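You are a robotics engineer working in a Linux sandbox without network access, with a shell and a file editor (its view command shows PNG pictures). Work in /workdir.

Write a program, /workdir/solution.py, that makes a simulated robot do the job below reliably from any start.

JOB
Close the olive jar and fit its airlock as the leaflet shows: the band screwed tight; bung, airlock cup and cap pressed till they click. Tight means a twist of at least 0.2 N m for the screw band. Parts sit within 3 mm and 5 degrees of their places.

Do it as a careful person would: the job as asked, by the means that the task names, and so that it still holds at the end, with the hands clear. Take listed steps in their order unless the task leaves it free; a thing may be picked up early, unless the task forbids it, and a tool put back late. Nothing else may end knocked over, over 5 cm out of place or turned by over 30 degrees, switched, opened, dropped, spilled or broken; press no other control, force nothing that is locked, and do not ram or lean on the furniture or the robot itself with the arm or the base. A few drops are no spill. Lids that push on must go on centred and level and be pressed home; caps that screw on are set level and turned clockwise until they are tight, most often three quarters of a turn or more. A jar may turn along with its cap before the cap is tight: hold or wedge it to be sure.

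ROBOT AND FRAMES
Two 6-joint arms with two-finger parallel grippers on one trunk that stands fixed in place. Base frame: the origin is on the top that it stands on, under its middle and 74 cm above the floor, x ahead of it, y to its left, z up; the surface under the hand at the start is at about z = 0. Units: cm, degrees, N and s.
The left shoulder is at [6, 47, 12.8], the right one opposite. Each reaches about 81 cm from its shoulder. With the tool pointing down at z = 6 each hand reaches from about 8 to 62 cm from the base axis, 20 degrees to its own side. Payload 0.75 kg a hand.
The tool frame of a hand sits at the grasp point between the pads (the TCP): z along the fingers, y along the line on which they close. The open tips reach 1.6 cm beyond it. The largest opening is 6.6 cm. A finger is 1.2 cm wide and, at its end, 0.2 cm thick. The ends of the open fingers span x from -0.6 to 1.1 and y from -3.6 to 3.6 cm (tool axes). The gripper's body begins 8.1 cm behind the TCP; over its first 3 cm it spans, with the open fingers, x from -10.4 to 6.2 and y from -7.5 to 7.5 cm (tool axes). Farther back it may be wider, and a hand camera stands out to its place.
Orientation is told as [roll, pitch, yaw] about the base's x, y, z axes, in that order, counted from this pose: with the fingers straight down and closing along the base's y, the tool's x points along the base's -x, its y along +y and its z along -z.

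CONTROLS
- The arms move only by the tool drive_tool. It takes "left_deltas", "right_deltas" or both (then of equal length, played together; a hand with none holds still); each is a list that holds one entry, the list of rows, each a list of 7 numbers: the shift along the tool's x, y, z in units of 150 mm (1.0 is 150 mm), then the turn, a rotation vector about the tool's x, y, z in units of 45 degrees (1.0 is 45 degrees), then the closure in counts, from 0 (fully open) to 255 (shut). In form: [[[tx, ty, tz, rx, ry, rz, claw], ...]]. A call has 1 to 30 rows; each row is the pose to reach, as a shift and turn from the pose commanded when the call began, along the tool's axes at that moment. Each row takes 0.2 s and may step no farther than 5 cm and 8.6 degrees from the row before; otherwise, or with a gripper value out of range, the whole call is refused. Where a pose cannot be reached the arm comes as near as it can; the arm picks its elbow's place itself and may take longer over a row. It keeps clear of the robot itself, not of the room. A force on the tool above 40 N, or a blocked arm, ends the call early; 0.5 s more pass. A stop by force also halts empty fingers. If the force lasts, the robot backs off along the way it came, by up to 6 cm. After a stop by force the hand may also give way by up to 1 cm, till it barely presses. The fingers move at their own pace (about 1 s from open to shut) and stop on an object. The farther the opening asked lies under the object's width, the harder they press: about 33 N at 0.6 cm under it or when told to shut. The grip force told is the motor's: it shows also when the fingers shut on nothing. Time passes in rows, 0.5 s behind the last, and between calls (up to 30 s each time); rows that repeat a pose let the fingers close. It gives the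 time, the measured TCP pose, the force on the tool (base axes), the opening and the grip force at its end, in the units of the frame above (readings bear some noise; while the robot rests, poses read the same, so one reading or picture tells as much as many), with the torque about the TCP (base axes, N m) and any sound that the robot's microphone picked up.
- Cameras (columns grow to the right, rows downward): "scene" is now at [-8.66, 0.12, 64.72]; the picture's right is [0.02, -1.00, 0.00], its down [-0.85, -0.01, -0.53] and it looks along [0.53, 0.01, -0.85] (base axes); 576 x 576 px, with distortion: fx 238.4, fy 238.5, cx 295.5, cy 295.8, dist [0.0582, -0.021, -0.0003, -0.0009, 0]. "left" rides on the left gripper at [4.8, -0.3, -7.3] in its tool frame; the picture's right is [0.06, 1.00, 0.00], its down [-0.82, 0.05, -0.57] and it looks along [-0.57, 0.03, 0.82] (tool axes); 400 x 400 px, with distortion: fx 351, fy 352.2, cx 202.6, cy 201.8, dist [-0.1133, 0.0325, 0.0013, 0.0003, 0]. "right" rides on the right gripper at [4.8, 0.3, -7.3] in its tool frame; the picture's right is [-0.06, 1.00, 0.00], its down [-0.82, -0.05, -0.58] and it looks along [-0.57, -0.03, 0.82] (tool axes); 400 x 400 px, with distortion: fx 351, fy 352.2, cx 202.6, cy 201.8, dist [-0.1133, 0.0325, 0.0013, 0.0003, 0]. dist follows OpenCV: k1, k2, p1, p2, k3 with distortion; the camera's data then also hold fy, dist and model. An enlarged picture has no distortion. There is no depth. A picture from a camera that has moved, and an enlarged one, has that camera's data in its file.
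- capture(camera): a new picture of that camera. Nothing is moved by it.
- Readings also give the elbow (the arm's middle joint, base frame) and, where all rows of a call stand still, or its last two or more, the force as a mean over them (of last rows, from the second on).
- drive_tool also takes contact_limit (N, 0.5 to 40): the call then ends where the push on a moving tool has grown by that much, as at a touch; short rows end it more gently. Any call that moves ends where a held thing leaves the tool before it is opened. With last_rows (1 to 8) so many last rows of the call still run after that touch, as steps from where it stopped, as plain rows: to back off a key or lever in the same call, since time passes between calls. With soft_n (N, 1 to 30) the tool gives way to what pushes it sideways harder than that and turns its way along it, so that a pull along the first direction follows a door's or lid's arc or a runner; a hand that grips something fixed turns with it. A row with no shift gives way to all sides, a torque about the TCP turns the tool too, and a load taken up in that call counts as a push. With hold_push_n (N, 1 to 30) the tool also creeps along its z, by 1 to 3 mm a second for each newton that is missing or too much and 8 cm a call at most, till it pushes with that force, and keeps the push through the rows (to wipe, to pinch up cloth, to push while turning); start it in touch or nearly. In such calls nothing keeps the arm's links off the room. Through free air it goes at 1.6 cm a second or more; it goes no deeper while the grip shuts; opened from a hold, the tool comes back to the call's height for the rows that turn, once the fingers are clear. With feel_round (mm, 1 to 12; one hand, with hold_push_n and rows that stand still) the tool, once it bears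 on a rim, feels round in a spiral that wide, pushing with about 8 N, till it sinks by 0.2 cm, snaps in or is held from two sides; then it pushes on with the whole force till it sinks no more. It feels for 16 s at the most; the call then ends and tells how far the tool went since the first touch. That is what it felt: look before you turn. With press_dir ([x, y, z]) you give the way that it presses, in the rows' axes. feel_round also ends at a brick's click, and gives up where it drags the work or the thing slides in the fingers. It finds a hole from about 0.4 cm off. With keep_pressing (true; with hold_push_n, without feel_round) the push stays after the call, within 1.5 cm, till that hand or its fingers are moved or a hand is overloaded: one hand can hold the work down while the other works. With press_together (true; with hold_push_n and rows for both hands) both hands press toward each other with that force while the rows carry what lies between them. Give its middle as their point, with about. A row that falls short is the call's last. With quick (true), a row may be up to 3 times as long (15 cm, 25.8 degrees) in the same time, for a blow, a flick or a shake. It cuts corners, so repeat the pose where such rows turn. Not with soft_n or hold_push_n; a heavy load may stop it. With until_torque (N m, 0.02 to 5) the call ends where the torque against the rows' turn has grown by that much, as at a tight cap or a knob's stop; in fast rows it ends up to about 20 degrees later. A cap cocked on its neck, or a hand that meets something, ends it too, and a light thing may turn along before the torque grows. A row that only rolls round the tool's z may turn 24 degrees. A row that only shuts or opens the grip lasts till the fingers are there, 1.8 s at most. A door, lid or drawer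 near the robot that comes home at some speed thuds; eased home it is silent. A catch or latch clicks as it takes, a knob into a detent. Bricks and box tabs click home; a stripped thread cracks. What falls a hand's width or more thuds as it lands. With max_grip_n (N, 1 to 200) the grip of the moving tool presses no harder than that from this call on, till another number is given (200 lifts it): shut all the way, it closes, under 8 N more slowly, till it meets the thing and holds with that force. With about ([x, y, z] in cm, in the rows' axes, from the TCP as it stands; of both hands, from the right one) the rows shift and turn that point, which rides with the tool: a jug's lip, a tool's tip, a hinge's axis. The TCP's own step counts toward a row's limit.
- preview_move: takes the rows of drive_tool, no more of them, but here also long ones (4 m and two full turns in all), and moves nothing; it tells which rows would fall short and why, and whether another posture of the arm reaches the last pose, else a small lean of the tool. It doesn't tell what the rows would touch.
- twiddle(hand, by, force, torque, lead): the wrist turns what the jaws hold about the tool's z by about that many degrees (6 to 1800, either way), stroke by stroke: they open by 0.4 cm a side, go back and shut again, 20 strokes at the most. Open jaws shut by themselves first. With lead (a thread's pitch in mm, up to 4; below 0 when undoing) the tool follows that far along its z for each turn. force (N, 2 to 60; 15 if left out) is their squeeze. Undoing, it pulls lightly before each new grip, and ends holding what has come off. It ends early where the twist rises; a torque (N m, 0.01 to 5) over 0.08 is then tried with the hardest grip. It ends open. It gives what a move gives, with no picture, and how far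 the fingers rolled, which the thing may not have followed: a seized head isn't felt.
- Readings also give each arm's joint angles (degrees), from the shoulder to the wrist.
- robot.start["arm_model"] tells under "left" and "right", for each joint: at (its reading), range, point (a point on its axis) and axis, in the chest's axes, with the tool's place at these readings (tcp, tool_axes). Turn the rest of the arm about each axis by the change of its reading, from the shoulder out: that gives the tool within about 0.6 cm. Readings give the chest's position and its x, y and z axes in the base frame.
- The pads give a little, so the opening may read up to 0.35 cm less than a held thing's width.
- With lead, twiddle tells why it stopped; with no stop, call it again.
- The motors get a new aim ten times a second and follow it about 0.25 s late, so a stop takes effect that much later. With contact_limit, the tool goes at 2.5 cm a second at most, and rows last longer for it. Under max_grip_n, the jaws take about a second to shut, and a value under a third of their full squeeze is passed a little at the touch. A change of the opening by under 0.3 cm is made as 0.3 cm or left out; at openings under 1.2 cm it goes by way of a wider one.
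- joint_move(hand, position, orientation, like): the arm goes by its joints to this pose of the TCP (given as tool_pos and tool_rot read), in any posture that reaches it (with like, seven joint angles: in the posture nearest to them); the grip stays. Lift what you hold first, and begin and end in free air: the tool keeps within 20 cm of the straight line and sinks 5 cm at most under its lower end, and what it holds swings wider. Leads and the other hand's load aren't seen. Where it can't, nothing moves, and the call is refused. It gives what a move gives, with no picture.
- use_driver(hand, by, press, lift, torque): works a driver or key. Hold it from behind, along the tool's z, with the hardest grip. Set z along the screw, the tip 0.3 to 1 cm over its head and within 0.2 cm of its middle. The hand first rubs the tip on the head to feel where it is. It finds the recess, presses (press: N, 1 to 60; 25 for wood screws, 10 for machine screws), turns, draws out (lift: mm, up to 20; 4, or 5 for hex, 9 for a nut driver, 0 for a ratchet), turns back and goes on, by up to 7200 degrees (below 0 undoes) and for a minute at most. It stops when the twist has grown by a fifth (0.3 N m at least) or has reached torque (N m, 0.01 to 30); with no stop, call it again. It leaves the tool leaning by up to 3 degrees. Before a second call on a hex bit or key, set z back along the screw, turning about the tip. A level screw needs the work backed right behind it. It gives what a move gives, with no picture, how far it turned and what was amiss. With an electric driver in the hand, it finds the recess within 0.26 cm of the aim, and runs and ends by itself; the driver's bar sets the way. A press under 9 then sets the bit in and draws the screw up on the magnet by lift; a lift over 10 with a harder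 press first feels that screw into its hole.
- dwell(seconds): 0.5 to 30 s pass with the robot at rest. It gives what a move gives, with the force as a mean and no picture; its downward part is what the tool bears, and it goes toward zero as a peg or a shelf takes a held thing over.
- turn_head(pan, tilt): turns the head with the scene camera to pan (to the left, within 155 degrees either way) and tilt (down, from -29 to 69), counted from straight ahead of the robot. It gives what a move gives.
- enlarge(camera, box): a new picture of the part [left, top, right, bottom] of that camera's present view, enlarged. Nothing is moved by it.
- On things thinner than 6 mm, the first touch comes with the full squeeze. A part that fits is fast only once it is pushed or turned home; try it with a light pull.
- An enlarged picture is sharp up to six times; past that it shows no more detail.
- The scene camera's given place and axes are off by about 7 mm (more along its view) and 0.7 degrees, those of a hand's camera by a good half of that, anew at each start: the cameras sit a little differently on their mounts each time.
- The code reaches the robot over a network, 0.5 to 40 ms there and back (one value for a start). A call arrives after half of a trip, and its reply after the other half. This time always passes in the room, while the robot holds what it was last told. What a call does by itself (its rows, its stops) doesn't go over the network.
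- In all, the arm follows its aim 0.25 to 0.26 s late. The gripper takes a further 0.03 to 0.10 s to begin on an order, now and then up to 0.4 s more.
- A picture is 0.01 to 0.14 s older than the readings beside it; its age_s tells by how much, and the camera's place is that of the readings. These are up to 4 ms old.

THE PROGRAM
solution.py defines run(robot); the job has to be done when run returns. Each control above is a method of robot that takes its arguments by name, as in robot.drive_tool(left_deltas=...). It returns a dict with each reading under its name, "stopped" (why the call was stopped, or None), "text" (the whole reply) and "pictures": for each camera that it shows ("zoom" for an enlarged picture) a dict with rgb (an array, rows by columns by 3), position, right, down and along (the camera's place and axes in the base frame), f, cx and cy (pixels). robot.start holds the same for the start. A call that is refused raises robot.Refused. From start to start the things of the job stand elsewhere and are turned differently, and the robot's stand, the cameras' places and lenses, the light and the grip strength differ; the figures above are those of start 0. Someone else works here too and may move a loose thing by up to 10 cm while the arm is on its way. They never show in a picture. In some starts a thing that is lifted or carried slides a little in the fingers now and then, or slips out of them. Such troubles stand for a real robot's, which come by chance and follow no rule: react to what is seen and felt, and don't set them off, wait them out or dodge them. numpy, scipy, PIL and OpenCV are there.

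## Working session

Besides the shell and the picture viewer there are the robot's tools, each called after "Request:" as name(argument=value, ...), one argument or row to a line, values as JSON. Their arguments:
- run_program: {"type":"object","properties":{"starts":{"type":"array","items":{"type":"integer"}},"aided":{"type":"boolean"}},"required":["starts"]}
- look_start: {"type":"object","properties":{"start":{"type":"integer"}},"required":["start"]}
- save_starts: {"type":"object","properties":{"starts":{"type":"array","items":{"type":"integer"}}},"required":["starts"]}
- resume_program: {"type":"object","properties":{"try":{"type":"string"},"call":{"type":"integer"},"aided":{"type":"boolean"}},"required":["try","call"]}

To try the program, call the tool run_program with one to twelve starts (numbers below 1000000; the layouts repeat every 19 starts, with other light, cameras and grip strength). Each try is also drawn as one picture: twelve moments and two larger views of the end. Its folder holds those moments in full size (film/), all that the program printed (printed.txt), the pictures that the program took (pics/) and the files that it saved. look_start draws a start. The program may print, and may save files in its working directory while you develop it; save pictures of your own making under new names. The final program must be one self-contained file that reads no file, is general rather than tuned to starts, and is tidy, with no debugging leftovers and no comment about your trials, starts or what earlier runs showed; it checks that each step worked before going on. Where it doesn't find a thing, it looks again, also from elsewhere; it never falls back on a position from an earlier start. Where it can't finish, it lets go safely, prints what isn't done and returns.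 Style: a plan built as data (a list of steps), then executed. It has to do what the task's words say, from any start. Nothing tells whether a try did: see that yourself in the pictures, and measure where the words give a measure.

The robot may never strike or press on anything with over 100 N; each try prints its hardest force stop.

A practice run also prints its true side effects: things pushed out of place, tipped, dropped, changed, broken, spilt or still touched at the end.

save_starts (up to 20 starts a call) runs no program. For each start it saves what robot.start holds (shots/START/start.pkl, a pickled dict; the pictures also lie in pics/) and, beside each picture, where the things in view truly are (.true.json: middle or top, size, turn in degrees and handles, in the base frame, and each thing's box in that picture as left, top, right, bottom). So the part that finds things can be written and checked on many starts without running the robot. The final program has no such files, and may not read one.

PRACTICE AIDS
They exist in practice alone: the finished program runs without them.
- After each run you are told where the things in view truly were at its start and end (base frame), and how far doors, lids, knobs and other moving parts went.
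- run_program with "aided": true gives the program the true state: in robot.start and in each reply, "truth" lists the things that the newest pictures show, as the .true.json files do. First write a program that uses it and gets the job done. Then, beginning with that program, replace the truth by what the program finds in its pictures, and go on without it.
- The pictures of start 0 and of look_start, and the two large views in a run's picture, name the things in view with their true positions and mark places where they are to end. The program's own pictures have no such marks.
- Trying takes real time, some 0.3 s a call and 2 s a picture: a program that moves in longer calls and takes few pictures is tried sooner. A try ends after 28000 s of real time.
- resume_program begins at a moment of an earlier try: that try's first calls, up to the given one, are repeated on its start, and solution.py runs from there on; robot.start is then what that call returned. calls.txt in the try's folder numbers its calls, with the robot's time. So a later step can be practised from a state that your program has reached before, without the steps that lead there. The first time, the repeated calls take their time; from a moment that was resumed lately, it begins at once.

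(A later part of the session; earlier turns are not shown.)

```bash
cd /workdir; cat src/e_arm.py src/f_room.py src/g_plan.py
```

```text
# ---------------------------------------------------------------- the arms

TOOL_DOWN = np.diag([-1.0, 1.0, -1.0])
UPPER_ARM, FOREARM, HAND_LENGTH, WRIST_REACH = np.array([6.0, 0.0, 30.0]), 30.0, 20.0, 60.3
JOINT_LOW = np.array([-173.0, -102.0, 20.0, -173.0, 5.0, -173.0])
JOINT_HIGH = np.array([173.0, 68.0, 172.0, 173.0, 124.0, 173.0])
JOINT_SLACK = np.array([1.1, 2.8, 1.7, 1.5, 1.5, 1.5])
JOINT_STIFFNESS = np.array([43.0, 265.0, 227.0, 10.0, 37.0, 10.0])
FULL_OPENING = 6.6


class Trouble(Exception):
    """Something did not go as it should."""


def tool_axes(azimuth, tilt):
    """Fingers down, leaning by tilt towards the azimuth; they close across it, the camera trails."""
    return turn((0, 0, azimuth)) @ turn((0, -tilt, 0)) @ TOOL_DOWN


def frame_round(pixels, size, least):
    """A square box inside the picture that holds the pixels."""
    low, high = np.clip(pixels.min(0), 0, size), np.clip(pixels.max(0), 0, size)
    side = int(np.clip((high - low).max(), least, size.min()))
    corner = np.clip((low + high - side) / 2, 0, size - side).astype(int)
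    return [int(v) for v in (*corner, *(corner + side))]


class Arm:
    """Kinematics of one arm; lean is how the tool truly stands against its reading, in the arm's plane."""

    def __init__(self, side, shoulder):
        self.side, self.shoulder = side, np.array(shoulder, float)
        self.sense = -1.0 if side == "left" else 1.0
        self.lean = np.zeros(3)

    def plane(self, pos):
        return turn((0, 0, bearing(pos - self.shoulder)))

    def lean_at(self, pos):
        return turn(self.plane(pos) @ self.lean)

    def chain(self, q):
        """Elbow, wrist, TCP, tool axes and the six joint axes."""
        waist = turn((0, 0, self.sense * q[0]))
        elbow = self.shoulder + waist @ turn((0, q[1], 0)) @ UPPER_ARM
        forearm = waist @ turn((0, q[1] + q[2], 0)) @ turn((0, 0, self.sense * q[3]))
        wrist = elbow + FOREARM * forearm[:, 2]
        axes = forearm @ turn((0, q[4], 0)) @ turn((0, 0, self.sense * q[5]))
        hinges = [self.sense * UP, waist[:, 1], waist[:, 1], self.sense * forearm[:, 2], forearm[:, 1],
                  self.sense * axes[:, 2]]
        tcp = wrist + HAND_LENGTH * axes[:, 2]
        return elbow, wrist, tcp, self.lean_at(tcp) @ axes, np.array(hinges)

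    def forward(self, q):
        return self.chain(q)[2:4]

    def jacobian(self, q):
        """Shift (cm) and turn (degrees) of the TCP for a degree of each joint."""
        elbow, wrist, tcp, _, hinges = self.chain(q)
        pivots = np.array([self.shoulder, self.shoulder, elbow, wrist, wrist, wrist])
        return np.column_stack([np.radians(np.cross(hinges, tcp - pivots)), hinges]).T

    def inverse(self, pos, axes, spare=0.0):
        """Joint angles with the elbow up, or None unless the pose is in reach with so many cm to spare."""
        axes = self.lean_at(pos).T @ axes
        reach = pos - HAND_LENGTH * axes[:, 2] - self.shoulder
        upper, distance = np.linalg.norm(UPPER_ARM), np.linalg.norm(reach)
        if not 5.0 < distance < WRIST_REACH - spare:
            return None
        crook = angle(UP, UPPER_ARM)
        bend = np.degrees(np.arccos((distance ** 2 - upper ** 2 - FOREARM ** 2) / (2 * upper * FOREARM)))
        lift = np.degrees(np.arccos((distance ** 2 + upper ** 2 - FOREARM ** 2) / (2 * upper * distance)))
        q = [self.sense * bearing(reach), angle(UP, reach) - lift - crook, bend + crook]
        rest = (turn((0, 0, bearing(reach))) @ turn((0, q[1] + q[2], 0))).T @ axes
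        q += [self.sense * bearing(rest[:, 2]), angle(UP, rest[:, 2]), self.sense * bearing(rest[2] * (-1, 1, 0))]
        q = np.array(q)
        return q if np.all((q >= JOINT_LOW + 3 * spare) & (q <= JOINT_HIGH - 3 * spare)) else None

    def reaching(self, point, axes, at=(0.0, 0.0, 0.0)):
        """A pose that has the point at that place of the tool's frame, tilted as little as the arm needs."""
        for tilt in sorted(range(-30, 64, 3), key=abs):
            tilted = turn(-tilt * self.plane(point)[:, 1]) @ axes
            if self.inverse(point - tilted @ at, tilted, 2.0) is not None:
                return point - tilted @ at, tilted
        return point - axes @ at, axes


def line(start, goal, step):
    """Poses along the straight way between two poses."""
    shift, rotation = goal[0] - start[0], turn_vector(goal[1] @ start[1].T)
    count = int(max(np.linalg.norm(shift) / step, np.linalg.norm(rotation) / min(7.0, 5 * step))) + 1
    return [(start[0] + shift * k / count, turn(rotation * k / count) @ start[1]) for k in range(1, count + 1)]


class Hand(Arm):
    """One arm with its gripper and camera; load is what it holds, in the tool's frame."""

    def __init__(self, link, side):
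        start = link.robot.start
        super().__init__(side, np.add(start["arm_model"][side]["point"][1], start["chest position"]))
        self.link, self.claw, self.load = link, 0.0, None
        self.strain = np.zeros(6)
        self.camera = View(start["pictures"][side])
        self.camera.eye = (self.camera.eye - self.pos) @ self.axes
        self.camera.axes = self.axes.T @ self.camera.axes
        self.mount, self.calibrated = np.zeros(3), False
        rest = flat(self.shoulder) + (22.0, 4.0 * self.sense, 32.0)
        self.home = rest, tool_axes(bearing(rest - self.shoulder), 0.0)

    def reading(self, name):
        return self.link.state[f"{self.side}_{name}"]

    @property
    def pos(self):
        return np.array(self.reading("tool_pos"), float)

    @property
    def read_axes(self):
        return Rotation.from_euler("xyz", self.reading("tool_rot"), degrees=True).as_matrix() @ TOOL_DOWN

    @property
    def axes(self):
        return self.lean_at(self.pos) @ self.read_axes

    @property
    def pose(self):
        return self.pos, self.axes

    @property
    def joints(self):
        return np.delete(np.array(self.reading("joint angles"), float), 2)

    @property
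    def opening(self):
        return float(self.reading("grip_width"))

    @property
    def parked(self):
        return np.linalg.norm(self.pos - self.home[0]) < 4.0

    @property
    def held(self):
        return self.load and self.load.moved(self.pos, self.axes, np.zeros(3))

    @held.setter
    def held(self, body):
        self.load = body and body.moved(-self.pos, self.axes.T, self.pos)

    # -- moving

    def play(self, poses, **options):
        """Run through poses, told against the present reading; gives the last reply."""
        poses = [(self.pos, self.read_axes)] + [(pos, self.lean_at(pos).T @ axes) for pos, axes in poses]
        for first in range(0, len(poses) - 1, 30):
            pos, axes = poses[first]
            rows = [[*(axes.T @ (p - pos) / 15.0), *(turn_vector(axes.T @ a) / 45.0), self.claw]
                    for p, a in poses[first + 1:first + 31]]
            reply = self.link.call("drive_tool", **{self.side + "_deltas": [np.array(rows).tolist()]}, **options)
            if reply["stopped"]:
                self.strain[:] = 0.0
                if not {"contact_limit", "until_torque"} & set(options):
                    raise Trouble(f"the {self.side} arm {reply['stopped']}")
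                break
        return reply

    def shift(self, shift, step=1.5, **options):
        return self.play(line(self.pose, (self.pos + shift, self.axes), step), **options)

    def stroke(self, pos, axes):
        """Come down on a pose with every joint sliding the same way each time, so that friction repeats."""
        q = self.inverse(pos, axes)
        jacobian = self.jacobian(self.joints if q is None else q)
        way = np.where(np.linalg.lstsq(jacobian, np.r_[-UP, 0, 0, 0], rcond=1e-3)[0] < -0.5, -1.0, 1.0)
        way[1] = 1.0
        way[3] = -1.0 if jacobian[:3, 0] @ jacobian[:3, 3] > 0 else 1.0
        back = -jacobian @ (way * JOINT_SLACK)
        high = (pos + flat(back[:3]) + max(back[2], 2.0) * UP, turn(back[3:]) @ axes)
        self.play(line(self.pose, high, 2.5) + [high] + line(high, (pos, axes), 0.8))

    def settle(self, pos, axes, within):
        """Stroke until the reading is that near to the pose, sideways."""
        for _ in range(6):
            self.stroke(pos, axes)
            if sideways(pos - self.pos) < within and abs(pos[2] - self.pos[2]) < 0.5:
                break
            within *= 1.15

    def bear_down(self, depth, force=0.0):
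        """Go straight down, then wind up the soft joints just so that they push straight down with a force."""
        goal = (self.pos - depth * UP, self.axes)
        q = self.inverse(*goal)
        q = self.joints if q is None else q
        torque = np.degrees(self.jacobian(q)[2]) / 100.0 * -force
        aim = q + np.degrees(torque / JOINT_STIFFNESS)
        reply = self.play(line(self.pose, goal, 0.35) + line(goal, self.forward(aim), 0.5))
        self.strain += aim - self.joints
        return reply

    def ease(self):
        """Take back what the command has gone beyond the touch."""
        pos, axes = self.forward(self.joints - self.strain)
        self.strain[:] = 0.0
        self.play(line(self.pose, (pos + 0.3 * UP, axes), 0.8))

    def grip(self, opening, force=200.0):
        self.claw = float(np.clip(255.0 * (1 - opening / FULL_OPENING), 0, 255))
        self.play([self.pose] * 2, max_grip_n=force)

    def let_go(self, by):
        self.load = None
        self.grip(min(self.opening + by, FULL_OPENING))

    # -- looking

    def fingers(self):
        return Fingers(self.pos, self.axes, self.opening)

    def view(self, points=None):
        """A picture from the hand, enlarged round the given points."""
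        box = None
        if points is not None:
            box = frame_round(self.camera.project((points - self.pos) @ self.axes - self.mount), self.camera.size, 100)
        view = View(self.link.picture(self.side, box), self.camera.white)
        lean = self.lean_at(self.pos)
        view.eye = self.pos + lean @ (view.eye - self.pos) + self.axes @ self.mount
        view.axes = lean @ view.axes
        view.fingers = self.fingers().shadows(view)
        return view

    def calibrate(self):
        """Learn the camera's colour cast from the table, and its true place from the open fingers."""
        view = self.view()
        self.camera.white = view.white = table_white(view)
        found = fit(view, self.fingers(), 1.8, 2.5, 0.5)
        if found.support > 0.6:
            self.mount -= (found.pos - self.pos) @ self.axes
        self.calibrated = True

    def level(self, body):
        """Learn the tool's lean from a body that is known to rest as usual; gives the body set right."""
        correction = swing(body.axis, slanted(SHAPES[body.parts[0][0]].rests[0], bearing(body.axis)))
        self.lean += correction @ self.plane(self.pos)
        return body.moved(0.0, turn(correction), self.pos)


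class Link:
    """The robot, with its latest readings."""

    def __init__(self, robot):
        self.robot, self.state, self.clicks = robot, dict(robot.start), 0
        self.hands = [Hand(self, side) for side in ("left", "right")]

    def call(self, name, **arguments):
        try:
            reply = getattr(self.robot, name)(**arguments)
        except self.robot.Refused as refusal:
            raise Trouble(f"the robot refused: {refusal}") from refusal
        self.state.update(reply)
        self.clicks += any(text.startswith("heard") and "snap" in text for text in reply["text"].splitlines())
        return reply

    def picture(self, camera, box=None):
        if box is None:
            return self.call("capture", camera=camera)["pictures"][camera]
        return self.call("enlarge", camera=camera, box=box)["pictures"]["zoom"]


# ---------------------------------------------------------------- the room

def block(*spans):
    """Points that fill a box."""
    lines = [np.linspace(low, high, int((high - low) / 3.0) + 2) for low, high in spans]
    return np.stack(np.meshgrid(*lines), -1).reshape(-1, 3)


GRIPPER_BODY = np.vstack([block((-3.5, 3.5), (-7.5, 7.5), (-13.5, -8.1)), block((-10.4, -4), (-2.5, 2.5), (-13, -8.1)),
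                          block((3, 6.4), (-1.6, 1.6), (-11, -6.5)), block((-3, 3), (-3.5, 3.5), (-23, -15))])
SAFE = 2.2


class Room:
    """What stands on the table; obstacles are upright columns, as rows of x, y, radius and top."""

    def __init__(self, hands):
        self.things, self.fixtures, self.stack_top = {}, np.zeros((0, 4)), 16.5
        self.robot = np.array([(0, 0, 6, 3), (0, 0, 2.8, 70)]
                              + [(*hand.shoulder[:2], *size) for hand in hands for size in ((10, 2), (5.5, 18))])

    def on_table(self, point, radius):
        """Whether a thing of that radius can stand there."""
        apart = np.linalg.norm(self.robot[:, :2] - point[:2], axis=1) - self.robot[:, 2]
        return bool(apart.min() > radius and -8.0 < point[0] < 62.0 and abs(point[1]) < 58.0)

    def columns(self, without=None):
        rows = []
        for name, body in self.things.items():
            if name == without:
                continue
            if name == "jar":
                rows += [(*body.pos[:2], *size) for size in ((5.75, 12.5), (4.6, 14.2), (3.0, self.stack_top))]
            else:
                low, high = body.span
                top = high - low if abs(body.axis[2]) > 0.7 else 2 * body.radius
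                rows += [(*body.at(z)[:2], body.radius, top) for z in (low + 0.5, (low + high) / 2, high - 0.5)]
        return np.vstack([self.robot, self.fixtures, np.reshape(rows, (-1, 4))])

    def gaps(self, points, without=None):
        """The distance from each point to the nearest obstacle."""
        columns = self.columns(without)
        aside = np.linalg.norm(points[:, None, :2] - columns[:, :2], axis=2) - columns[:, 2]
        above = points[:, 2:] - columns[:, 3]
        return np.where((aside > 0) & (above > 0), np.hypot(aside, above), np.maximum(aside, above)).min(1)

    def clearance(self, hand, pose, opening=FULL_OPENING, target=None, load=None, sag=0.0):
        """How freely the arm stands at a pose, SAFE being just enough; the fingers may touch the target."""
        q = hand.inverse(*pose)
        if q is None:
            return -np.inf
        elbow, wrist = hand.chain(q)[:2]
        pose = (pose[0] - sag * UP, pose[1])
        body = pose[0] + GRIPPER_BODY @ pose[1].T
        fingers = Fingers(*pose, opening)
        ends = [fingers.corner(side, x, 1, back) for side in (1, -1) for x in (1, -1) for back in (0, 1.5, 3, 5, 7)]
        if load is not None:
            ends += list(pose[0] + load.hull() @ pose[1].T)
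        return min(self.gaps(body).min(), 2 * body[:, 2].min() - 0.6, self.gaps(np.array(ends), target).min() + 1.5,
                   self.gaps(np.linspace(elbow, wrist, 8)).min() - 3.5)

    def route(self, hand, goal):
        """A free way for the hand: up, over by its joints, and down."""
        def freedom(poses, sag=0.0):
            return min(self.clearance(hand, pose, hand.opening, load=hand.load, sag=sag) for pose in poses)

        best, most = None, -np.inf
        for level in (10.0, 16.0, 22.0, 27.0, 32.0, 37.0):
            ends = [hand.reaching(pos + max(level - pos[2], 0.0) * UP, axes) for pos, axes in (hand.pose, goal)]
            first, last = (hand.inverse(*end) for end in ends)
            if first is None or last is None:
                continue
            steps = int(np.abs(last - first).max() / 1.5) + 2
            over = [ends[0]] + thinned([hand.forward(q) for q in np.linspace(first, last, steps)]) + [ends[1]]
            up, down = line(hand.pose, ends[0], 3.0), line(ends[1], goal, 3.0)
            free = min(freedom(over, 3.5), freedom(up[len(up) > 1:] + down))
            if free > most:
                best, most = up + over + down, free
            if most > SAFE:
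                break
        if most < 0.0:
            raise Trouble(f"there is no free way for the {hand.side} arm")
        return best


def thinned(poses):
    """As few of the poses as the robot's longest step allows."""
    kept = [poses[0]]
    for pose, following in zip(poses[1:], poses[2:]):
        if np.linalg.norm(following[0] - kept[-1][0]) > 4.2 or np.linalg.norm(turn_vector(following[1] @ kept[-1][1].T)) > 8:
            kept.append(pose)
    return kept[1:] + poses[-1:]



# ---------------------------------------------------------------- the plan

@dataclass(frozen=True)
class Part:
    """How a part is held and where it belongs."""
    name: str
    seat: float                 # height of its foot above the jar's when it is home
    entry: float                # the same where it first meets what lies below
    sits_on: tuple              # what the camera aims by
    pinch: float                # where the pads take it, above its foot
    width: float                # how wide it is there
    upset: tuple                # pinch and width when it has fallen over
    force: float                # the grip
    push: float = 0.0           # the push with which it is set in
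    short: float = -0.1         # how far above its seat the hand stops
    proud: float = 0.3          # how high it may still stand when it is let go
    play: float = 0.5           # how far off the axis it may be then
    release: float = 1.0        # how far the fingers open to let it go
    tips: float = 0.0           # the opening with which the finger tips press on its top
    aside: float = 0.0          # the pinch's distance from its axis
    bite: float = 0.4           # how far the finger tips pass the pinch
    look: tuple = (1.6, 0.0)    # how far above its entry and how far back it waits for a close look
    pitches: tuple = (15, 20, 25, 30, 10, 5, 0)     # angles between its axis and the tool, the best first

    def suiting(self, body):
        """The hold for the way the body lies."""
        return replace(self, pinch=self.upset[0], width=self.upset[1], force=8.0) if body.upset else self

    def pose(self, body, axes, clear=0.0):
        """The TCP's pose for holding the body, raised by clear."""
        pinch = body.at(self.pinch) + self.aside * axes[:, 1]
        return pinch - (FINGER_TIP - self.bite) * axes[:, 2] + clear * UP, axes


PARTS = {part.name: part for part in (
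    Part("weight", 13.08, 16.5, ("jar",), 1.9, 1.8, (0.45, 4.2), 30.0, proud=0.6, play=0.2, release=0.6,
         pitches=(5, 10, 15, 0)),
    Part("seal", 15.9, 16.5, ("jar",), 0.75, 0.7, (0.2, 0.7), 8.0, push=6.0, proud=0.7, release=0.8, tips=4.2, aside=2.24),
    Part("lid", 16.1, 16.7, ("seal",), 1.65, 2.58, (0.69, 5.2), 30.0, push=6.0),
    Part("band", 15.27, 16.9, ("seal", "lid"), 0.85, 6.0, (0.45, 6.0), 30.0, short=0.4, proud=1.2),
    Part("bung", 17.1, 18.3, ("lid", "band"), 1.9, 2.8, (1.7, 2.8), 6.0, push=6.0, proud=1.0, tips=1.7),
    Part("cup", 17.9, 19.7, ("band", "bung"), 2.45, 3.6, (2.6, 3.6), 15.0, push=4.0, proud=1.2, release=1.5, tips=3.15,
         bite=0.8, look=(0.6, 2.0), pitches=(55, 60)),
    Part("float", 20.35, 24.9, ("bung", "cup"), 3.1, 2.2, (2.0, 2.2), 8.0, short=1.9, proud=2.6, play=0.15, release=0.4),
    Part("cap", 23.98, 24.9, ("bung", "cup"), 0.8, 4.18, (0.3, 4.18), 8.0, push=4.0, proud=0.8, tips=2.5),
)}

PLAN = [
    ("put", "weight"), ("check", "weight"),
    ("put", "seal"), ("flatten", "seal"),
    ("put", "lid"), ("check", "lid"),
    ("put", "band"), ("screw", "band"),
    ("put", "bung"), ("click", "bung"),
    ("put", "cup"), ("click", "cup"),
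    ("put", "float"), ("check", "float"),
    ("put", "cap"), ("click", "cap"),
]
```

```bash
cd /workdir; cat src/h_job.py
```

```text
# ---------------------------------------------------------------- the job

IN_VIEW, PAST_LOAD = (-1.0, 0.0, 7.5), (0.5, 3.3, 11.0)     # where in the tool's frame a first look has its target
TILTS = range(-40, 51, 5)                                   # how far the tool can lean just above the table
STROKE, SCREW_PUSH, SCREW_TORQUE = 120.0, 10.0, 0.35
TROUBLES = 12


def backed(pose, distance):
    """The pose drawn back along the line of sight of the hand's camera."""
    return pose[0] - distance * pose[1] @ (-0.57, 0.0, 0.82), pose[1]


def confirmed(body, least=0.5):
    if body.support < least:
        raise Trouble(f"the {body.name} is not where it was expected")
    return body


class Job:
    def __init__(self, robot):
        self.link = Link(robot)
        self.hands = self.link.hands
        self.room = Room(self.hands)
        self.placed, self.origin, self.clicks_before = [], None, 0

    @property
    def jar(self):
        return self.room.things["jar"]

    def seat(self, part):
        return Body(((part.name, 0.0),), self.jar.at(part.seat))

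    def stack(self, part):
        return Body(tuple((name, PARTS[name].seat if name in PARTS else 0.0) for name in part.sits_on), self.jar.pos)

    def nearest(self, point):
        return sorted(self.hands, key=lambda hand: np.linalg.norm(hand.shoulder - point))

    # -- choosing hands and grasps

    def grasp(self, hand, part, body, pitch, rise=5.0, target=None):
        """The best tool axes for holding the part at a pitch where the body is, or None."""
        best, most = None, -np.inf
        first = bearing(body.axis if sideways(body.axis) > 0.02 else body.pos - hand.shoulder)
        for azimuth in first + np.arange(0, 360, 180 if sideways(body.axis) > 0.02 else 15):
            axes = body.frame() @ tool_axes(azimuth, pitch)
            poses = [part.pose(body, axes, clear) for clear in (0.0, rise / 2, rise)]
            if any(hand.inverse(*pose, spare=2.0) is None for pose in poses[::-2]):
                continue
            joints = hand.inverse(*poses[0])
            opening = min(part.width + 2.2, FULL_OPENING)
            free = min(self.room.clearance(hand, pose, opening, target or part.name) for pose in poses)
            merit = min(free, 4.0) - 0.005 * abs(joints[5]) - 0.02 * abs(joints[3])
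            if free > SAFE and merit > most:
                best, most = axes, merit
        return best

    def ways_to_seat(self, part):
        """Hands, pitches and tool axes with which the part can be set in its place, the best first."""
        for pitch in part.pitches:
            for hand in self.nearest(self.jar.pos):
                axes = self.grasp(hand, part, self.seat(part), pitch, part.entry - part.seat + 2.5, "jar")
                if axes is not None:
                    yield hand, pitch, axes

    def free_spots(self, body, slant):
        """Ways to set the body on the table at a slant, clear of everything, the roomiest first."""
        grid = block((10, 46), (-36, 36), (0, 0))[::4]
        gaps = self.room.gaps(grid, body.name)
        merit = np.minimum(gaps, 12.0) - 0.04 * np.linalg.norm(grid - body.middle, axis=1)
        for spot in grid[[i for i in np.argsort(-merit) if gaps[i] > 7.0]]:
            for azimuth in range(0, 360, 45 if slant else 360):
                laid = replace(body, pos=SHAPES[body.name].foot_height(slant) * UP, axis=slanted(slant, azimuth))
                yield laid.moved(spot - flat(laid.middle))

    def way_to_relay(self, part, body):
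        """How to bring a part nearer to being seated: within reach of a hand that can, or right way up."""
        usual, seaters = SHAPES[part.name].rests[0], list(islice(self.ways_to_seat(part), 4))
        present = round(body.slant) if body.upset else usual
        grasps = cache(lambda hand, pitch: self.grasp(hand, part, body, pitch))
        for slant in range(usual, max(present - 55, usual) + 1, 5):
            givers = [(hand, tilt + side * present) for tilt in sorted(TILTS, key=abs) for side in (1, -1)
                      for hand in self.hands if TILTS[0] <= tilt + side * (present - slant) <= TILTS[-1]]
            givers = list(islice((giver for giver in dict.fromkeys(givers) if grasps(*giver) is not None), 6))
            for spot in self.free_spots(body, slant) if givers else ():
                if body.upset or any(self.grasp(hand, part, spot, pitch) is not None for hand, pitch, _ in seaters):
                    for hand, pitch in givers:
                        axes = self.grasp(hand, part, spot, pitch)
                        if axes is not None:
                            return hand, grasps(hand, pitch), spot, axes
        raise Trouble(f"no hand can bring the {part.name} within reach")

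    def way_to_screw(self, part):
        """The hand and the tool axes at the start of a stroke, tilted as little as may be."""
        seat = self.seat(part)
        for tilt in range(0, 45, 4):
            for hand in self.nearest(seat.pos):
                stroke = [tool_axes(bearing(seat.pos - hand.shoulder) + a, tilt) for a in np.linspace(1, -1, 5) * STROKE / 2]
                poses = [part.pose(seat, axes, clear) for axes in stroke for clear in (0.0, 4.5)]
                if all(hand.inverse(*pose, spare=1.0) is not None and self.room.clearance(hand, pose, target="jar") > SAFE
                       for pose in poses):
                    return hand, stroke[0]
        raise Trouble(f"no hand can turn the {part.name}")

    # -- getting about

    def travel(self, hand, goal):
        for other in self.hands:
            if other is not hand:
                self.park(other)
        high = hand.reaching(goal[0] + 2.0 * UP, goal[1])
        hand.play(self.room.route(hand, high) + line(high, (goal[0], high[1]), 0.8))

    def park(self, hand):
        if not hand.parked:
            hand.play(self.room.route(hand, hand.home))

    # -- looking

    def survey(self):
        """Chart the table from the head: the jar, the things in the way and the parts that lie loose."""
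        for hand in self.hands:
            self.park(hand)
        whole = View(self.link.picture("scene"))
        white = whole.white = table_white(whole)
        boxes = [frame_round(whole.project([(24.0, y, 0.0)]), whole.size, 200) for y in (0.0, 28.0, -28.0)]
        charts = [Chart(whole)] + [Chart(View(self.link.picture("scene", box), white)) for box in boxes]
        jars = [jar for chart in charts for jar in chart.jars() if self.room.on_table(jar.pos, 6.0)]
        if not jars:
            raise Trouble("the jar is not to be seen")
        jar = max(jars, key=lambda body: body.support)
        holders = [column for chart in charts[1:] for column in chart.holder() if self.room.on_table(column, 2.0)]
        self.room.fixtures = np.reshape(charts[0].leaflet() + holders, (-1, 4))
        loose = [body for chart in charts[1:] for body in chart.parts(PARTS, jar, self.room.stack_top)]
        self.room.things = {"jar": jar, **sorted_out(loose)}

    def find(self, name):
        """Unless the head has seen the part, look for it from the hands: behind the jar first, then all over."""
        places = [self.jar.pos * 1.4] + [np.array([x, y, 0.0]) for x in (12.0, 42.0) for y in (12.0, -12.0, 40.0, -40.0)]
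        while name not in self.room.things:
            if not places:
                raise Trouble(f"the {name} is nowhere to be seen")
            place = places.pop(0)
            hand = self.nearest(place)[0]
            way = flat(place - hand.shoulder)
            out = np.clip(sideways(way) - 2.0, 22.0, 42.0)
            tilt = np.degrees(np.arctan2(sideways(way) - out + 5.0, 35.0)) - 23.0
            self.travel(hand, (flat(hand.shoulder) + out * unit(way) + 30.0 * UP, tool_axes(bearing(way), tilt)))
            seen = Chart(hand.view()).parts([n for n in PARTS if n not in self.placed], self.jar, self.room.stack_top)
            self.room.things = {**sorted_out(seen), **self.room.things}
        return self.room.things[name]

    @staticmethod
    def refit_load(hand, view):
        """Measure anew how the part sits in the fingers."""
        held = fit(view, hand.held, 0.7, 0.5, 3.0)
        if held.support < 0.7:
            held = max(held, fit(view, hand.held, 1.5, 1.0, 15.0), key=lambda body: body.support)
        hand.held = confirmed(held)
        return held

    def sight(self, hand, body, reach, lean):
        """Measure a body that rests near where it is expected, and what the hand holds, in one picture."""
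        points = [spread(body.hull(), 0.8 * reach + 0.2)] + ([spread(hand.held.hull(), 0.5)] if hand.load else [])
        view = hand.view(np.vstack(points))
        held = [self.refit_load(hand, view)] if hand.load else []
        seen = confirmed(fit(view, body, reach, min(0.6 * reach, 1.0), 5.0 if body.upset else lean, held))
        return seen if body.upset else hand.level(seen)

    @staticmethod
    def hover(hand, body, pose_over, within):
        """Look and move until the hand waits at its pose over the body; gives the body as last seen."""
        for reach, lean in ((2.5, 3.0), (0.8, 1.0), (0.6, 1.0), (0.6, 1.0)):
            view = hand.view(spread(body.hull(), 0.8 * reach + 0.2))
            body = confirmed(fit(view, body, reach, min(0.6 * reach, 1.0), lean))
            pos, axes = pose_over(body)
            if reach < 2 and sideways(pos - hand.pos) < within:
                break
            hand.settle(pos, axes, within / 2)
        return body

    def gauge(self, hand, part):
        """How far a part is from its seat, and its slant; what it sits on is measured too, if that shows well."""
        body, stack = hand.held or self.seat(part), self.stack(part)
        view = hand.view(np.vstack([spread(body.hull(), 0.8), spread(stack.hull(), 0.5)]))
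        body = self.refit_load(hand, view) if hand.load else confirmed(fit(view, body, 0.8, 0.8, 5.0))
        seen = fit(view, stack, 0.5, 0.3, 0.05, [body])
        if seen.support > 0.7 and fill(view, seen, [body]) > 0.7:
            stack = seen
        return body.pos - stack.at(part.seat), body.slant

    # -- handling a part

    def take(self, hand, part, axes):
        """Pick the part up; gives how high the table seemed to the hand."""
        body = self.room.things[part.name]
        rise = body.hull()[:, 2].max() - body.at(part.pinch)[2] + part.bite + 0.7
        hand.claw = 255.0 * max(1 - (part.width + 2.2) / FULL_OPENING, 0.0)
        self.travel(hand, hand.reaching(body.at(part.pinch), axes, np.add(IN_VIEW, (0.0, 0.0, rise - 1.5))))
        for reach, lean in ((3.0, 4.0), (1.0, 1.0), (0.6, 0.5), (0.6, 0.5), (0.6, 0.5)):
            before, body = body, self.sight(hand, body, reach, lean)
            if sideways(body.axis) > 0.5:
                axes = turn((bearing(body.axis) - bearing(before.axis)) * UP) @ axes
            self.room.things[part.name] = body
            goal = part.pose(body, axes)[0]
            if reach < 2 and sideways(goal - hand.pos) < 0.13 and np.linalg.norm(turn_vector(axes @ hand.axes.T)) < 2:
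                break
            hand.stroke(*part.pose(body, axes, rise))
        hand.shift(goal + 0.15 * UP - hand.pos, 0.6)
        hand.held, self.origin = body, (part, body, axes)
        hand.grip(0.0, part.force)
        del self.room.things[part.name]
        hand.shift(5.0 * UP)
        self.refit_load(hand, hand.view(spread(hand.held.hull(), 0.9)))
        return body.pos[2] - SHAPES[part.name].foot_height(body.slant)

    @staticmethod
    def carrying(hand, body, axes, clear=0.0):
        """The pose near the given axes that brings the held part to where the body is, raised by clear."""
        axes = turn(swing(axes @ hand.load.axis, body.axis)) @ axes
        return body.pos - axes @ hand.load.pos + clear * UP, axes

    def set_down(self, hand, part, spot, axes):
        """Put the held part on the table; a flat one that comes down on its edge is drawn along until it lies."""
        pos, axes = self.carrying(hand, spot, axes)
        self.travel(hand, (pos + 4.0 * UP, axes))
        hand.settle(pos + 1.5 * UP, axes, 0.5)
        shape, way = SHAPES[part.name], [(pos - 0.8 * UP, axes)]
        if shape.radius > 0.75 * shape.height and 20.0 < spot.slant < 115.0:
            back = -heading(bearing(spot.axis))
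            sink = shape.foot_height(spot.slant) + part.pinch * (spot.axis[2] - 1.0) - 0.3
            way = [(pos + 0.7 * UP, axes), (pos + 2.5 * back - 0.7 * UP, axes),
                   (pos + 4.0 * back - sink * UP, turn(swing(axes[:, 2], -UP) / 2) @ axes)]
        for pose in way:
            for _ in range(2):
                if not hand.play(line(hand.pose, pose, 0.3), contact_limit=8.0)["stopped"] or hand.pos[2] < pos[2] + 0.7:
                    break
        self.room.things[part.name] = replace(hand.held, axis=spot.axis)
        hand.let_go(2.2)
        hand.shift(6.0 * UP)

    def fetch(self, part):
        """Take the part with a grasp that can seat it, by way of other places if need be; gives hand and axes."""
        for _ in range(6):
            body = self.find(part.name)
            for hand, pitch, seat_axes in () if body.upset else self.ways_to_seat(part):
                axes = self.grasp(hand, part, body, pitch)
                if axes is not None:
                    self.take(hand, part, axes)
                    return hand, seat_axes
            hold = part.suiting(body)
            hand, axes, spot, spot_axes = self.way_to_relay(hold, body)
            self.set_down(hand, hold, spot.moved(self.take(hand, hold, axes) * UP), spot_axes)
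            if body.upset:
                self.survey()
        raise Trouble(f"no grasp can seat the {part.name}")

    def align(self, hand, part, axes, bias):
        """Bring the held part right over its seat, less a bias; gives how far it is above the seat."""
        stack = self.stack(part)
        for reach, lean in ((3.0, 0.05 if part.sits_on == ("jar",) else 0.7), (0.8, 0.05), (0.4, 0.05), (0.4, 0.05)):
            before, stack = stack, self.sight(hand, stack, reach, lean)
            self.jar.pos = stack.pos
            if reach < 2 and sideways(stack.at(part.entry) - before.at(part.entry)) < 0.1:
                break
            hand.settle(*backed(self.carrying(hand, stack, axes, part.entry + part.look[0]), part.look[1]), 0.2)
        hand.settle(*self.carrying(hand, confirmed(stack, 0.6).moved(-bias), axes, part.entry + 0.7), 0.05)
        return hand.held.pos[2] - stack.at(part.seat)[2]

    def come_over(self, part):
        """Have an empty hand look down on a part on the jar from close by."""
        top = self.seat(part).at(SHAPES[part.name].height)
        hand = min(self.hands, key=lambda h: np.linalg.norm(h.pos - top))
        if hand.axes[2, 2] > -0.8 or np.linalg.norm(hand.pos - top) > 10.0:
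            hand = self.nearest(top)[0]
            axes = hand.reaching(top + 7.0 * UP, tool_axes(bearing(top - hand.shoulder), 15.0))[1]
            self.travel(hand, hand.reaching(top, axes, IN_VIEW))
            seen = confirmed(fit(hand.view(spread(self.seat(part).hull(), 2.2)), self.seat(part), 2.5, 1.0, 3.0))
            self.jar.pos = self.jar.pos + flat(seen.at(SHAPES[part.name].height) - top)
            hand.settle(seen.at(SHAPES[part.name].height + 3.0), axes, 0.5)
        else:
            hand.settle(*hand.pose, 0.5)
        return hand

    def press(self, part, forces, done):
        """Press on the top of a part with the finger tips, harder each time, until it is done."""
        hand, height = self.come_over(part), SHAPES[part.name].height
        axes = hand.axes

        def pose_over(body, clear=1.5):
            return body.at(height) + clear * UP - FINGER_TIP * axes[:, 2], axes

        for force in forces:
            if done(hand):
                return
            hand.grip(part.tips)
            body = self.hover(hand, self.seat(part), pose_over, 0.15)
            hand.bear_down(hand.pos[2] - pose_over(body, -0.2)[0][2], force)
            hand.ease()
            hand.shift(2.0 * UP, 0.8)
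            hand.settle(*pose_over(body, 2.5), 0.5)
        if not done(hand):
            raise Trouble(f"the {part.name} does not go home")

    # -- the steps of the plan

    def put(self, part):
        """Set a part in its place and let go of it."""
        hand, axes = self.fetch(part)
        self.clicks_before, bias = self.link.clicks, np.zeros(3)
        self.travel(hand, hand.reaching(self.jar.at(self.room.stack_top), axes, PAST_LOAD))
        for _ in range(4):
            hand.bear_down(self.align(hand, part, axes, bias) - part.short, part.push)
            hand.ease()
            miss = self.gauge(hand, part)[0]
            if miss[2] < part.proud and sideways(miss) < part.play:
                break
            bias += 0.7 * flat(miss) * (miss[2] < part.proud)
            hand.shift((part.entry + 1.5 - part.seat - miss[2]) * UP, 0.8)
        else:
            raise Trouble(f"the {part.name} does not go into its place")
        hand.let_go(part.release)
        self.placed.append(part.name)
        self.room.stack_top = max(self.room.stack_top, part.seat + SHAPES[part.name].height)
        hand.shift((self.jar.at(self.room.stack_top)[2] + 1.5 - hand.fingers().middle[2]) * UP, 0.8)

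    def check(self, part):
        miss, slant = self.gauge(self.come_over(part), part)

    def flatten(self, part):
        def lies_flat(hand):
            miss, slant = self.gauge(hand, part)
            return miss[2] < 0.25 and slant < 2.5

        self.press(part, (12.0, 16.0, 20.0, 20.0), lies_flat)

    def click(self, part):
        self.press(part, (8.0, 12.0, 16.0, 20.0, 24.0, 28.0), lambda hand: self.link.clicks > self.clicks_before)

    def screw(self, part):
        """Turn the band clockwise, stroke by stroke, pressing the jar on the table so that it stays put."""
        body = self.seat(part).moved(0.6 * UP)
        hand, first = self.way_to_screw(part)
        whole = turn(-STROKE * UP)
        last = whole @ first
        hand.claw = 0.0
        self.travel(hand, hand.reaching(body.middle, last, IN_VIEW))
        body = self.sight(hand, body, 2.5, 3.0)
        hand.settle(*part.pose(body, last, 2.2), 0.1)
        body = ending = self.hover(hand, body, lambda b: part.pose(b, last, 2.2), 0.15)
        pivot = None
        for _ in range(8):
            hand.play(line(hand.pose, part.pose(body, first, 3.0), 3.0))
            hand.settle(*part.pose(body, first, 2.2), 0.3)
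            body = self.hover(hand, body, lambda b: part.pose(b, first, 2.2), 0.12)
            if pivot is None:       # the band seems to wander as the wrist turns: the readings have it off the axis
                pivot = np.linalg.lstsq(np.eye(3) - whole, flat(ending.pos - body.pos), rcond=1e-3)[0]
            hand.bear_down(hand.pos[2] - part.pose(body, first)[0][2])
            hand.grip(0.0)
            hand.bear_down(0.0, SCREW_PUSH)
            (pos, axes), centre = hand.pose, body.pos + pivot
            turns = [turn(-a * UP) for a in np.linspace(0, STROKE, 31)[1:]]
            stopped = hand.play([(centre + r @ (pos - centre), r @ axes) for r in turns], until_torque=SCREW_TORQUE)["stopped"]
            hand.ease()
            hand.grip(FULL_OPENING)
            hand.shift(3.0 * UP, 0.8)
            if stopped:
                self.jar.pos = flat(hand.fingers().middle) + self.jar.pos[2] * UP
                hand.settle(*hand.pose, 0.5)
                if self.gauge(hand, part)[0][2] < 0.3:
                    return
        raise Trouble(f"the {part.name} does not get tight")

    # -- running the plan

    def clear_up(self):
        """Get the hands clear and empty, and chart the table anew."""
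        for hand in self.hands:
            if hand.load and hand.opening < 0.35 * self.origin[0].width:
                hand.load = None
            if not hand.parked and self.room.things:
                hand.ease()
                if not hand.load:
                    hand.let_go(0.6)
                hand.shift(4.0 * UP)
        self.survey()
        for hand in self.hands:
            if hand.load:
                self.set_down(hand, *self.origin)
            elif not hand.calibrated:
                hand.calibrate()

    def execute(self, plan):
        """Work through the steps, starting afresh after each trouble; gives those that are not done."""
        step = 0
        for _ in range(TROUBLES):
            try:
                self.clear_up()
                fallen = [name for name in self.placed if name in self.room.things]
                if fallen:
                    self.placed = self.placed[:self.placed.index(fallen[0])]
                    step = plan.index(("put", fallen[0]))
                while step < len(plan):
                    action, name = plan[step]
                    getattr(self, action)(PARTS[name])
                    step += 1
                break
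            except Trouble as trouble:
                print(f"{' '.join(plan[step])}: {trouble}")
        for hand in self.hands:
            self.park(hand)
        return plan[step:]


def run(robot):
    left = Job(robot).execute(PLAN)
    print("not done: " + ", ".join(" ".join(step) for step in left) if left else "done")
```

```bash
cd /workdir/dev; cat mk.sh full.py dbg.py ed.py env.py sh.py feas.py sim.py
```

```text
#!/bin/bash
cd /workdir; cat src/[a-y]_*.py dev/dbg.py "${@/#/dev/}" > solution.py; python3 -m py_compile solution.py
_run=run
def run(robot):
    try: _run(robot)
    except Exception: pr(traceback.format_exc()); print(traceback.format_exc()[-300:])
    finally: dump()

import pickle, sys, time, traceback
np.set_printoptions(precision=2, suppress=True, linewidth=160)
LOG=open('log.txt','w'); SAVED=[]; CTX={'tag':'','link':None,'n':0}
def pr(*a): print(f"[{CTX['n']} {CTX['link'].state['t'] if CTX['link'] else 0:.0f}]",*a,file=LOG,flush=True)
KEY={'olive jar':'jar','stoneware weight':'weight','rubber seal':'seal','lid with a hole':'lid','airlock float':'float','screw band':'band','rubber bung':'bung','airlock cup':'cup','airlock cap':'cap','airlock holder':'holder','leaflet':'leaflet'}
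def plain(v): return dict(vars(v)) if hasattr(v,'pos') else [plain(x) for x in v] if isinstance(v,(list,tuple)) and v and hasattr(v[0],'pos') else v
def keep(tag,view,**kw): SAVED.append(dict(tag=tag,n=CTX['n'],view=dict(vars(view)),**{k:plain(v) for k,v in kw.items()}))
def dump(): pickle.dump(SAVED,open('saved.pkl','wb'))
def show(h,tag=''):
    s=h.link.state
    pr(tag,'p',h.pos,'F',h.reading('contact_force'),s.get(h.side+'_mean force'),'M',h.reading('moment'),'w',h.opening,h.reading('grasp_force'))
_fit=fit
def fit(view,model,reach,depth,lean,others=()):
    out=_fit(view,model,reach,depth,lean,others); name='+'.join(n for n,_ in model.parts) if hasattr(model,'parts') else 'fingers'
    keep(name,view,guess=model,body=out,others=list(others),args=(reach,depth,lean))
    pr(f'  fit#{len(SAVED)-1}',name,'moved',out.middle-model.middle,'turn',swing(model.axis,out.axis) if hasattr(model,'parts') else '','at',out.pos,f'sup {out.support:.2f}', f'fill {fill(view,out,others):.2f}' if hasattr(model,'parts') else '', f'rel {others[0].pos-out.at(others[0].pos[2]-out.pos[2])}' if others else '')
    return out
_call=Link.call
def call(self,name,**a):
    CTX['link']=self; CTX['n']+=1
    r=_call(self,name,**a)
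    if r.get('stopped'): pr('STOP',r['stopped'])
    if name not in('capture','enlarge'):
        lines=[l for l in r['text'].split('\n') if not l.startswith(('left_','right_','t:','chest','head','stopped in')) and l.strip() and 'joints allow' not in l]
        if lines: pr('TEXT',' | '.join(lines)[:400])
    if 'truth' in r and name in('capture','enlarge'):
        T={KEY[t['name']]:t for t in r['truth']}; CTX.setdefault('T',{}).update(T); J=CTX['T'].get('jar')
        if J:
            near=[f"{k} {np.array(t['centre'])-flat(J['centre'])} tilt {t['tilt']}"+(f" yaw {t['yaw']}" if k=='band' else '') for k,t in T.items() if t['centre'][2]>10 and k!='leaflet']
            if 'jar' in T and T['jar']['centre']+[T['jar']['yaw'],T['jar']['tilt']]!=CTX.get('J'): CTX['J']=T['jar']['centre']+[T['jar']['yaw'],T['jar']['tilt']]; near.append(f"JAR {CTX['J']}")
            near=[x for x in near if x not in CTX.get('near',[])]; CTX['near']=CTX.get('near',[])[-12:]+near
            if near: pr('   TRUE','; '.join(near))
    return r
Link.call=call
def traced(cls,*names):
    for n in names:
        def wrap_(f,n=n):
            def g(self,*a,**k):
                pr(n,*[x.side if isinstance(x,Hand) else x.name if isinstance(x,Part) else x for x in a if isinstance(x,(str,int,float,Hand,Part))])
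                return f(self,*a,**k)
            return g
        if hasattr(cls,n): setattr(cls,n,wrap_(getattr(cls,n)))
traced(Job,'take','align','way_to_relay','put','screw','press','check','clear_up','set_down')
_gauge=Job.gauge
def gauge(self,h,n):
    m,b=_gauge(self,h,n); pr('GAUGE',n.name,m,f'slant {b:.1f}'); return m,b
Job.gauge=gauge
_bear=Hand.bear_down
def bear(self,depth,force=0.0):
    p=self.pos; r=_bear(self,depth,force); pr(f'bear {depth:.2f} {force} went',self.pos-p,'F',self.reading('contact_force')); return r
Hand.bear_down=bear
_play=Hand.play
def play(self,poses,**o):
    r=_play(self,poses,**o)
    if 'until_torque' in o: show(self,f'STROKE q6 {self.joints[5]}')
    return r
Hand.play=play
_survey=Job.survey
def survey(self):
    _survey(self); pr('SURVEY',' '.join(f"{n}{b.middle[:2]}s{b.slant:.0f}:{b.support:.2f}" for n,b in self.room.things.items()),'fix',len(self.room.fixtures))
Job.survey=survey
_init=Trouble.__init__
def tinit(self,*a): Exception.__init__(self,*a); pr('TROUBLE',*a)
Trouble.__init__=tinit
_parts=Chart.parts; _jars=Chart.jars
def quiet(f):
    def g(self,*a):
        global fit
        loud=fit; fit=_fit
        if f is _parts: keep('chart',self.view)
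        try: return f(self,*a)
        finally: fit=loud
    return g
Chart.parts=quiet(_parts); Chart.jars=quiet(_jars)

def from_truth(job,things):
    T={KEY[t['name']]:t for t in things}; cols=[]
    for n,t in T.items():
        c=np.array(t['centre'],float)
        if n=='leaflet':
            for a in np.arange(-21,21.1,3):
                for b in np.arange(-9,9.1,3): cols.append((*(c+a*heading(t['yaw'])+b*heading(t['yaw']+90))[:2],2,26.5*(1-abs(b)/9.65)))
        elif n=='holder': cols+=[(c[0],c[1]+d,3.4,2.2) for d in(-1.5,1.5)]
        elif n=='cup' and t['tilt']>45: ax=heading(t['yaw']+CUPSIGN); job.room.things[n]=Body(((n,0.),),c-3.5*ax,ax)
        else: job.room.things[n]=Body(((n,0.),),flat(c))
    job.room.fixtures=np.array(cols)
CUPSIGN=-90
def resumed(robot):
    if 'arm_model' not in robot.start:
        robot.start['arm_model']={'left':{'point':[0,[6,47,0]]},'right':{'point':[0,[6,-47,0]]}}
    if len(robot.start.get('pictures',()))<3:
        robot.start['pictures']={s:robot.capture(camera=s)['pictures'][s] for s in('left','right','scene')}
    return robot
def sub(p,*pairs):
    p='/workdir/'+p; s=open(p).read()
    for a,b in zip(pairs[::2],pairs[1::2]):
        assert a in s,(p,a); s=s.replace(a,b)
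    open(p,'w').write(s)
import glob,pickle,json,sys,time
for f in sorted(glob.glob('/workdir/src/[a-y]_*.py')): exec(compile(open(f).read(),f,'exec'),globals())
from mont import mont
np.set_printoptions(precision=2, suppress=True, linewidth=160)
def rpy2R(r): return Rotation.from_euler('xyz',r,degrees=True).as_matrix()@np.diag([-1.,1,-1])
def draw(view,models,im=None,k=1,others=()):
    im=view.rgb.copy() if im is None else im
    if k!=1: im=cv2.resize(im,None,fx=k,fy=k,interpolation=cv2.INTER_CUBIC)
    for m in models:
        e=m.edges(view,[o for o in others if o is not m])
        for p,s in zip(view.project(e.points),np.abs(e.side).max(0) if len(e.points) else []):
            cv2.circle(im,tuple(np.int32(((p+.5)*k-.5)*16)),12,(0,255,255) if s else (255,0,255),-1,cv2.LINE_AA,4)
    return im
def crop(view,body,im,k=1,m=1.25):
    px=view.project(body.hull()); c=((px.min(0)+px.max(0))/2+.5)*k; s=int((px.max(0)-px.min(0)).max()*m*k)
    return cv2.getRectSubPix(im,(s,s),tuple(float(x) for x in c))
KEY={'olive jar':'jar','stoneware weight':'weight','rubber seal':'seal','lid with a hole':'lid','airlock float':'float','screw band':'band','rubber bung':'bung','airlock cup':'cup','airlock cap':'cap','airlock holder':'holder','leaflet':'leaflet'}
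def truth(s): return {KEY[t['name']]:t for t in json.load(open(f'/workdir/shots/{s%19}/pics/000_scene.true.json'))['things']}
def last(n=-1): return sorted(glob.glob('/workdir/runs/*'))[n]
def load(d=None):
    out=pickle.load(open((d or last())+'/saved.pkl','rb'))
    for s in out:
        v=View.__new__(View); v.__dict__.update(s['view']); s['view']=v
        for k,b in s.items():
            if isinstance(b,dict) and 'parts' in b: s[k]=Body(**b)
            elif k=='others': s[k]=[Body(**o) for o in b]
            elif isinstance(b,dict) and 'opening' in b: s[k]=Fingers(**b)
    return out
def wrap(d): return (np.asarray(d)+180.)%360.-180.
"""sh.py [s=400] [-r] RUN_START:n,n,n ... : show fits"""
from env import *
a=sys.argv[1:]; raw='-r' in a; guess='-g' in a; a=[x for x in a if x[0]!='-']; size=400
if a[0].startswith('s='): size=int(a.pop(0)[2:])
ims=[];lab=[]
for x in a:
    d,ns=x.split(':'); r,st=d.split('_'); S=load(f'/workdir/runs/{int(r):03d}_start{st}')
    for i in map(int,ns.split(',')):
        s=S[i]; v=s['view']; ms=([s['guess' if guess else 'body']] if 'body' in s else [])+s.get('others',[])
        k=2 if size>450 else 1
        ims.append(v.rgb if raw else draw(v,ms,k=k,others=s.get('others',[]))); lab.append(f"{d}:{i} {s['tag']} {ms[0].support if ms else 0:.2f}")
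mont(ims,min(len(ims),1600//size),size,labels=lab)
from env import *
import multiprocessing as mp
exec(open('/workdir/dev/dbg.py').read().split('def from_truth')[1].split('def resumed')[0].join(['def from_truth','']))
class R:
    def __init__(s,st): s.start=st
def mk(s):
    st=pickle.load(open(f'/workdir/shots/{s}/start.pkl','rb')); job=Job(R(st))
    from_truth(job,json.load(open(f'/workdir/shots/{s}/pics/000_scene.true.json'))['things']); return job
def one(s):
    job=mk(s); 
    try: h,ax=job.way_to_screw(PARTS['band']); o=f"{h.side} tilt {angle(-UP,ax[:,2]):.0f}"
    except Trouble as e: o=str(e)
    return f"{s} jar {job.room.things['jar'].pos[:2]} screw {o}"
if __name__=='__main__':
    with mp.Pool(2) as p:
        for r in p.imap(one,range(19)): print(r)
"""offline kinematic dry run of the planners on all layouts"""
from feas import *
import traceback
def fake(job):
    st=job.link.state
    def play(h,poses,**o):
        p,a=poses[-1]; prev=h.pose
        for pp,aa in poses:
            if h.inverse(pp,aa) is None: job.notes.append(f'noIK@{job.now}'); break
        st[h.side+'_tool_pos']=p; st[h.side+'_tool_rot']=Rotation.from_matrix(a@TOOL_DOWN).as_euler('xyz',degrees=True); q=h.inverse(p,a)
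        if q is not None: st[h.side+'_joint angles']=np.insert(q,2,0)
        st[h.side+'_grip_width']=job.origin[0].width if h.load and h.claw>250 else 6.6*(1-h.claw/255); job.link.clicks+=1
        return {'stopped':'x' if 'until_torque' in o else None}
    Hand.play=play; Hand.view=lambda h,p=None:None; Hand.calibrate=lambda h:0
    globals()['fit']=lambda v,m,*a:replace(m,support=1.0); globals()['fill']=lambda *a:0
    import env,feas; env.fit=fit; env.fill=fill
def one(s,flip=None):
    job=mk(s); job.notes=[]; job.now=''; fake(job); t0=time.time(); job.survey=lambda:[job.park(h) for h in job.hands]
    take=job.take
    def t(h,part,axes): job.notes.append(f"{h.side[0].upper()}{part.name}{angle(-UP,axes[:,2]):.0f}"); return take(h,part,axes)
    job.take=t
    route=job.room.route
    def r(h,goal):
        P=route(h,goal); c=min(job.room.clearance(h,p,h.opening,load=h.load) for p in P[1:])
        if c<1.5: job.notes.append(f'tight{c:.1f}@{job.now}')
        return P
    job.room.route=r; job.survey()
    for a,n in PLAN:
        job.now=a+' '+n
        try: getattr(job,a)(PARTS[n])
        except Trouble as e: job.notes.append(f'!!{job.now}: {e}')
        except Exception: job.notes.append(traceback.format_exc()); break
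    return f"{s} {time.time()-t0:.0f}s "+' '.join(dict.fromkeys(job.notes))
if __name__=='__main__':
    with mp.Pool(2) as p:
        for r in p.imap(one,list(map(int,sys.argv[1:])) or range(19)): print(r,flush=True)
```

```bash
cd /workdir/dev; time OMP_NUM_THREADS=1 python3 sim.py; ./mk.sh full.py
```

```text
0 6s Rweight10 Lseal15 Llid20 Lband20 Rbung15 Rcup35 Rfloat25 Rcap20
1 11s Lweight15 Lseal15 Llid15 tight1.2@put lid Lband15 Lbung15 Rcup35 Rfloat0 Lfloat30 Rcap30
2 7s Rweight5 tight0.9@put weight Lseal15 Llid15 Lband15 Rbung15 Rcup35 !!put cup: there is no free way for the right arm Rfloat25 Rcap30
3 8s Lweight10 Lseal15 Llid15 Lband15 Rbung15 Rcup0 Rcup30 Lfloat20 Rcap25
4 24s Lweight5 Lseal15 Rlid45 Rlid25 Lband15 Lbung15 Rcup35 Rfloat0 Lfloat30 Rcap0 Lcap30
5 8s Lweight5 Lseal15 Rlid15 Lband15 Rbung15 Lcup35 !!put cup: there is no free way for the left arm tight1.4@click cup Lfloat15 Rcap25
6 7s Lweight5 Lseal15 Llid15 Lband15 Lbung15 Rcup30 Rfloat25 Lcap15
7 10s Lweight15 Lseal15 Llid15 Lband15 Rbung10 Lbung15 Rcup35 Rfloat0 Lfloat30 Lcap25
8 5s Rweight5 Lseal20 Llid25 Lband25 Rbung15 Rcup0 Rcup35 Rfloat15 Rcap15
9 25s Lweight5 Lseal15 Llid15 Lband15 Lbung20 Rcup0 !!put cup: no hand can bring the cup within reach Rfloat20 Lfloat15 Rcap0 Lcap15
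10 8s Rweight10 Rseal15 Rlid15 Lband15 Rbung15 Rcup0 Rcup35 Rfloat15 Rcap15
11 4s Rweight5 Lseal20 Llid20 Rband25 Rbung15 Rcup0 Rcup35 Rfloat15 Rcap15
12 8s Lweight15 Lseal15 Rlid15 Lband15 Lbung15 Rcup30 Rfloat15 Rcap15
13 12s Lweight15 Lseal15 Llid15 Lband15 Rbung0 Lbung15 Lcup0 Lcup35 Rfloat0 Lfloat30 Rcap0 Lcap30
14 8s Lweight5 Lseal15 Llid15 Lband15 Lbung15 Rcup10 Rcup35 Rfloat30 Lcap25
15 7s Rweight5 Lseal15 Rlid15 Lband15 Lbung20 Rcup30 !!put cup: there is no free way for the right arm Rfloat20 Rcap15
16 13s Lweight5 Lseal15 Llid20 Lband15 Lbung20 Rcup0 !!put cup: no hand can bring the cup within reach Rfloat30 Rcap25
17 15s Lweight15 !!put weight: there is no free way for the left arm !!check weight: there is no free way for the left arm Lseal15 tight0.2@put seal Llid15 Lband20 Lbung15 Rcup35 Rfloat0 Lfloat20 Lcap15
18 12s Lweight10 Lweight5 Lseal15 Llid15 Lband15 Rbung25 Lcup35 Rfloat0 Lfloat20 Rcap0 Lcap20
real	1m42.783s
user	3m12.665s
sys	0m0.246s
```

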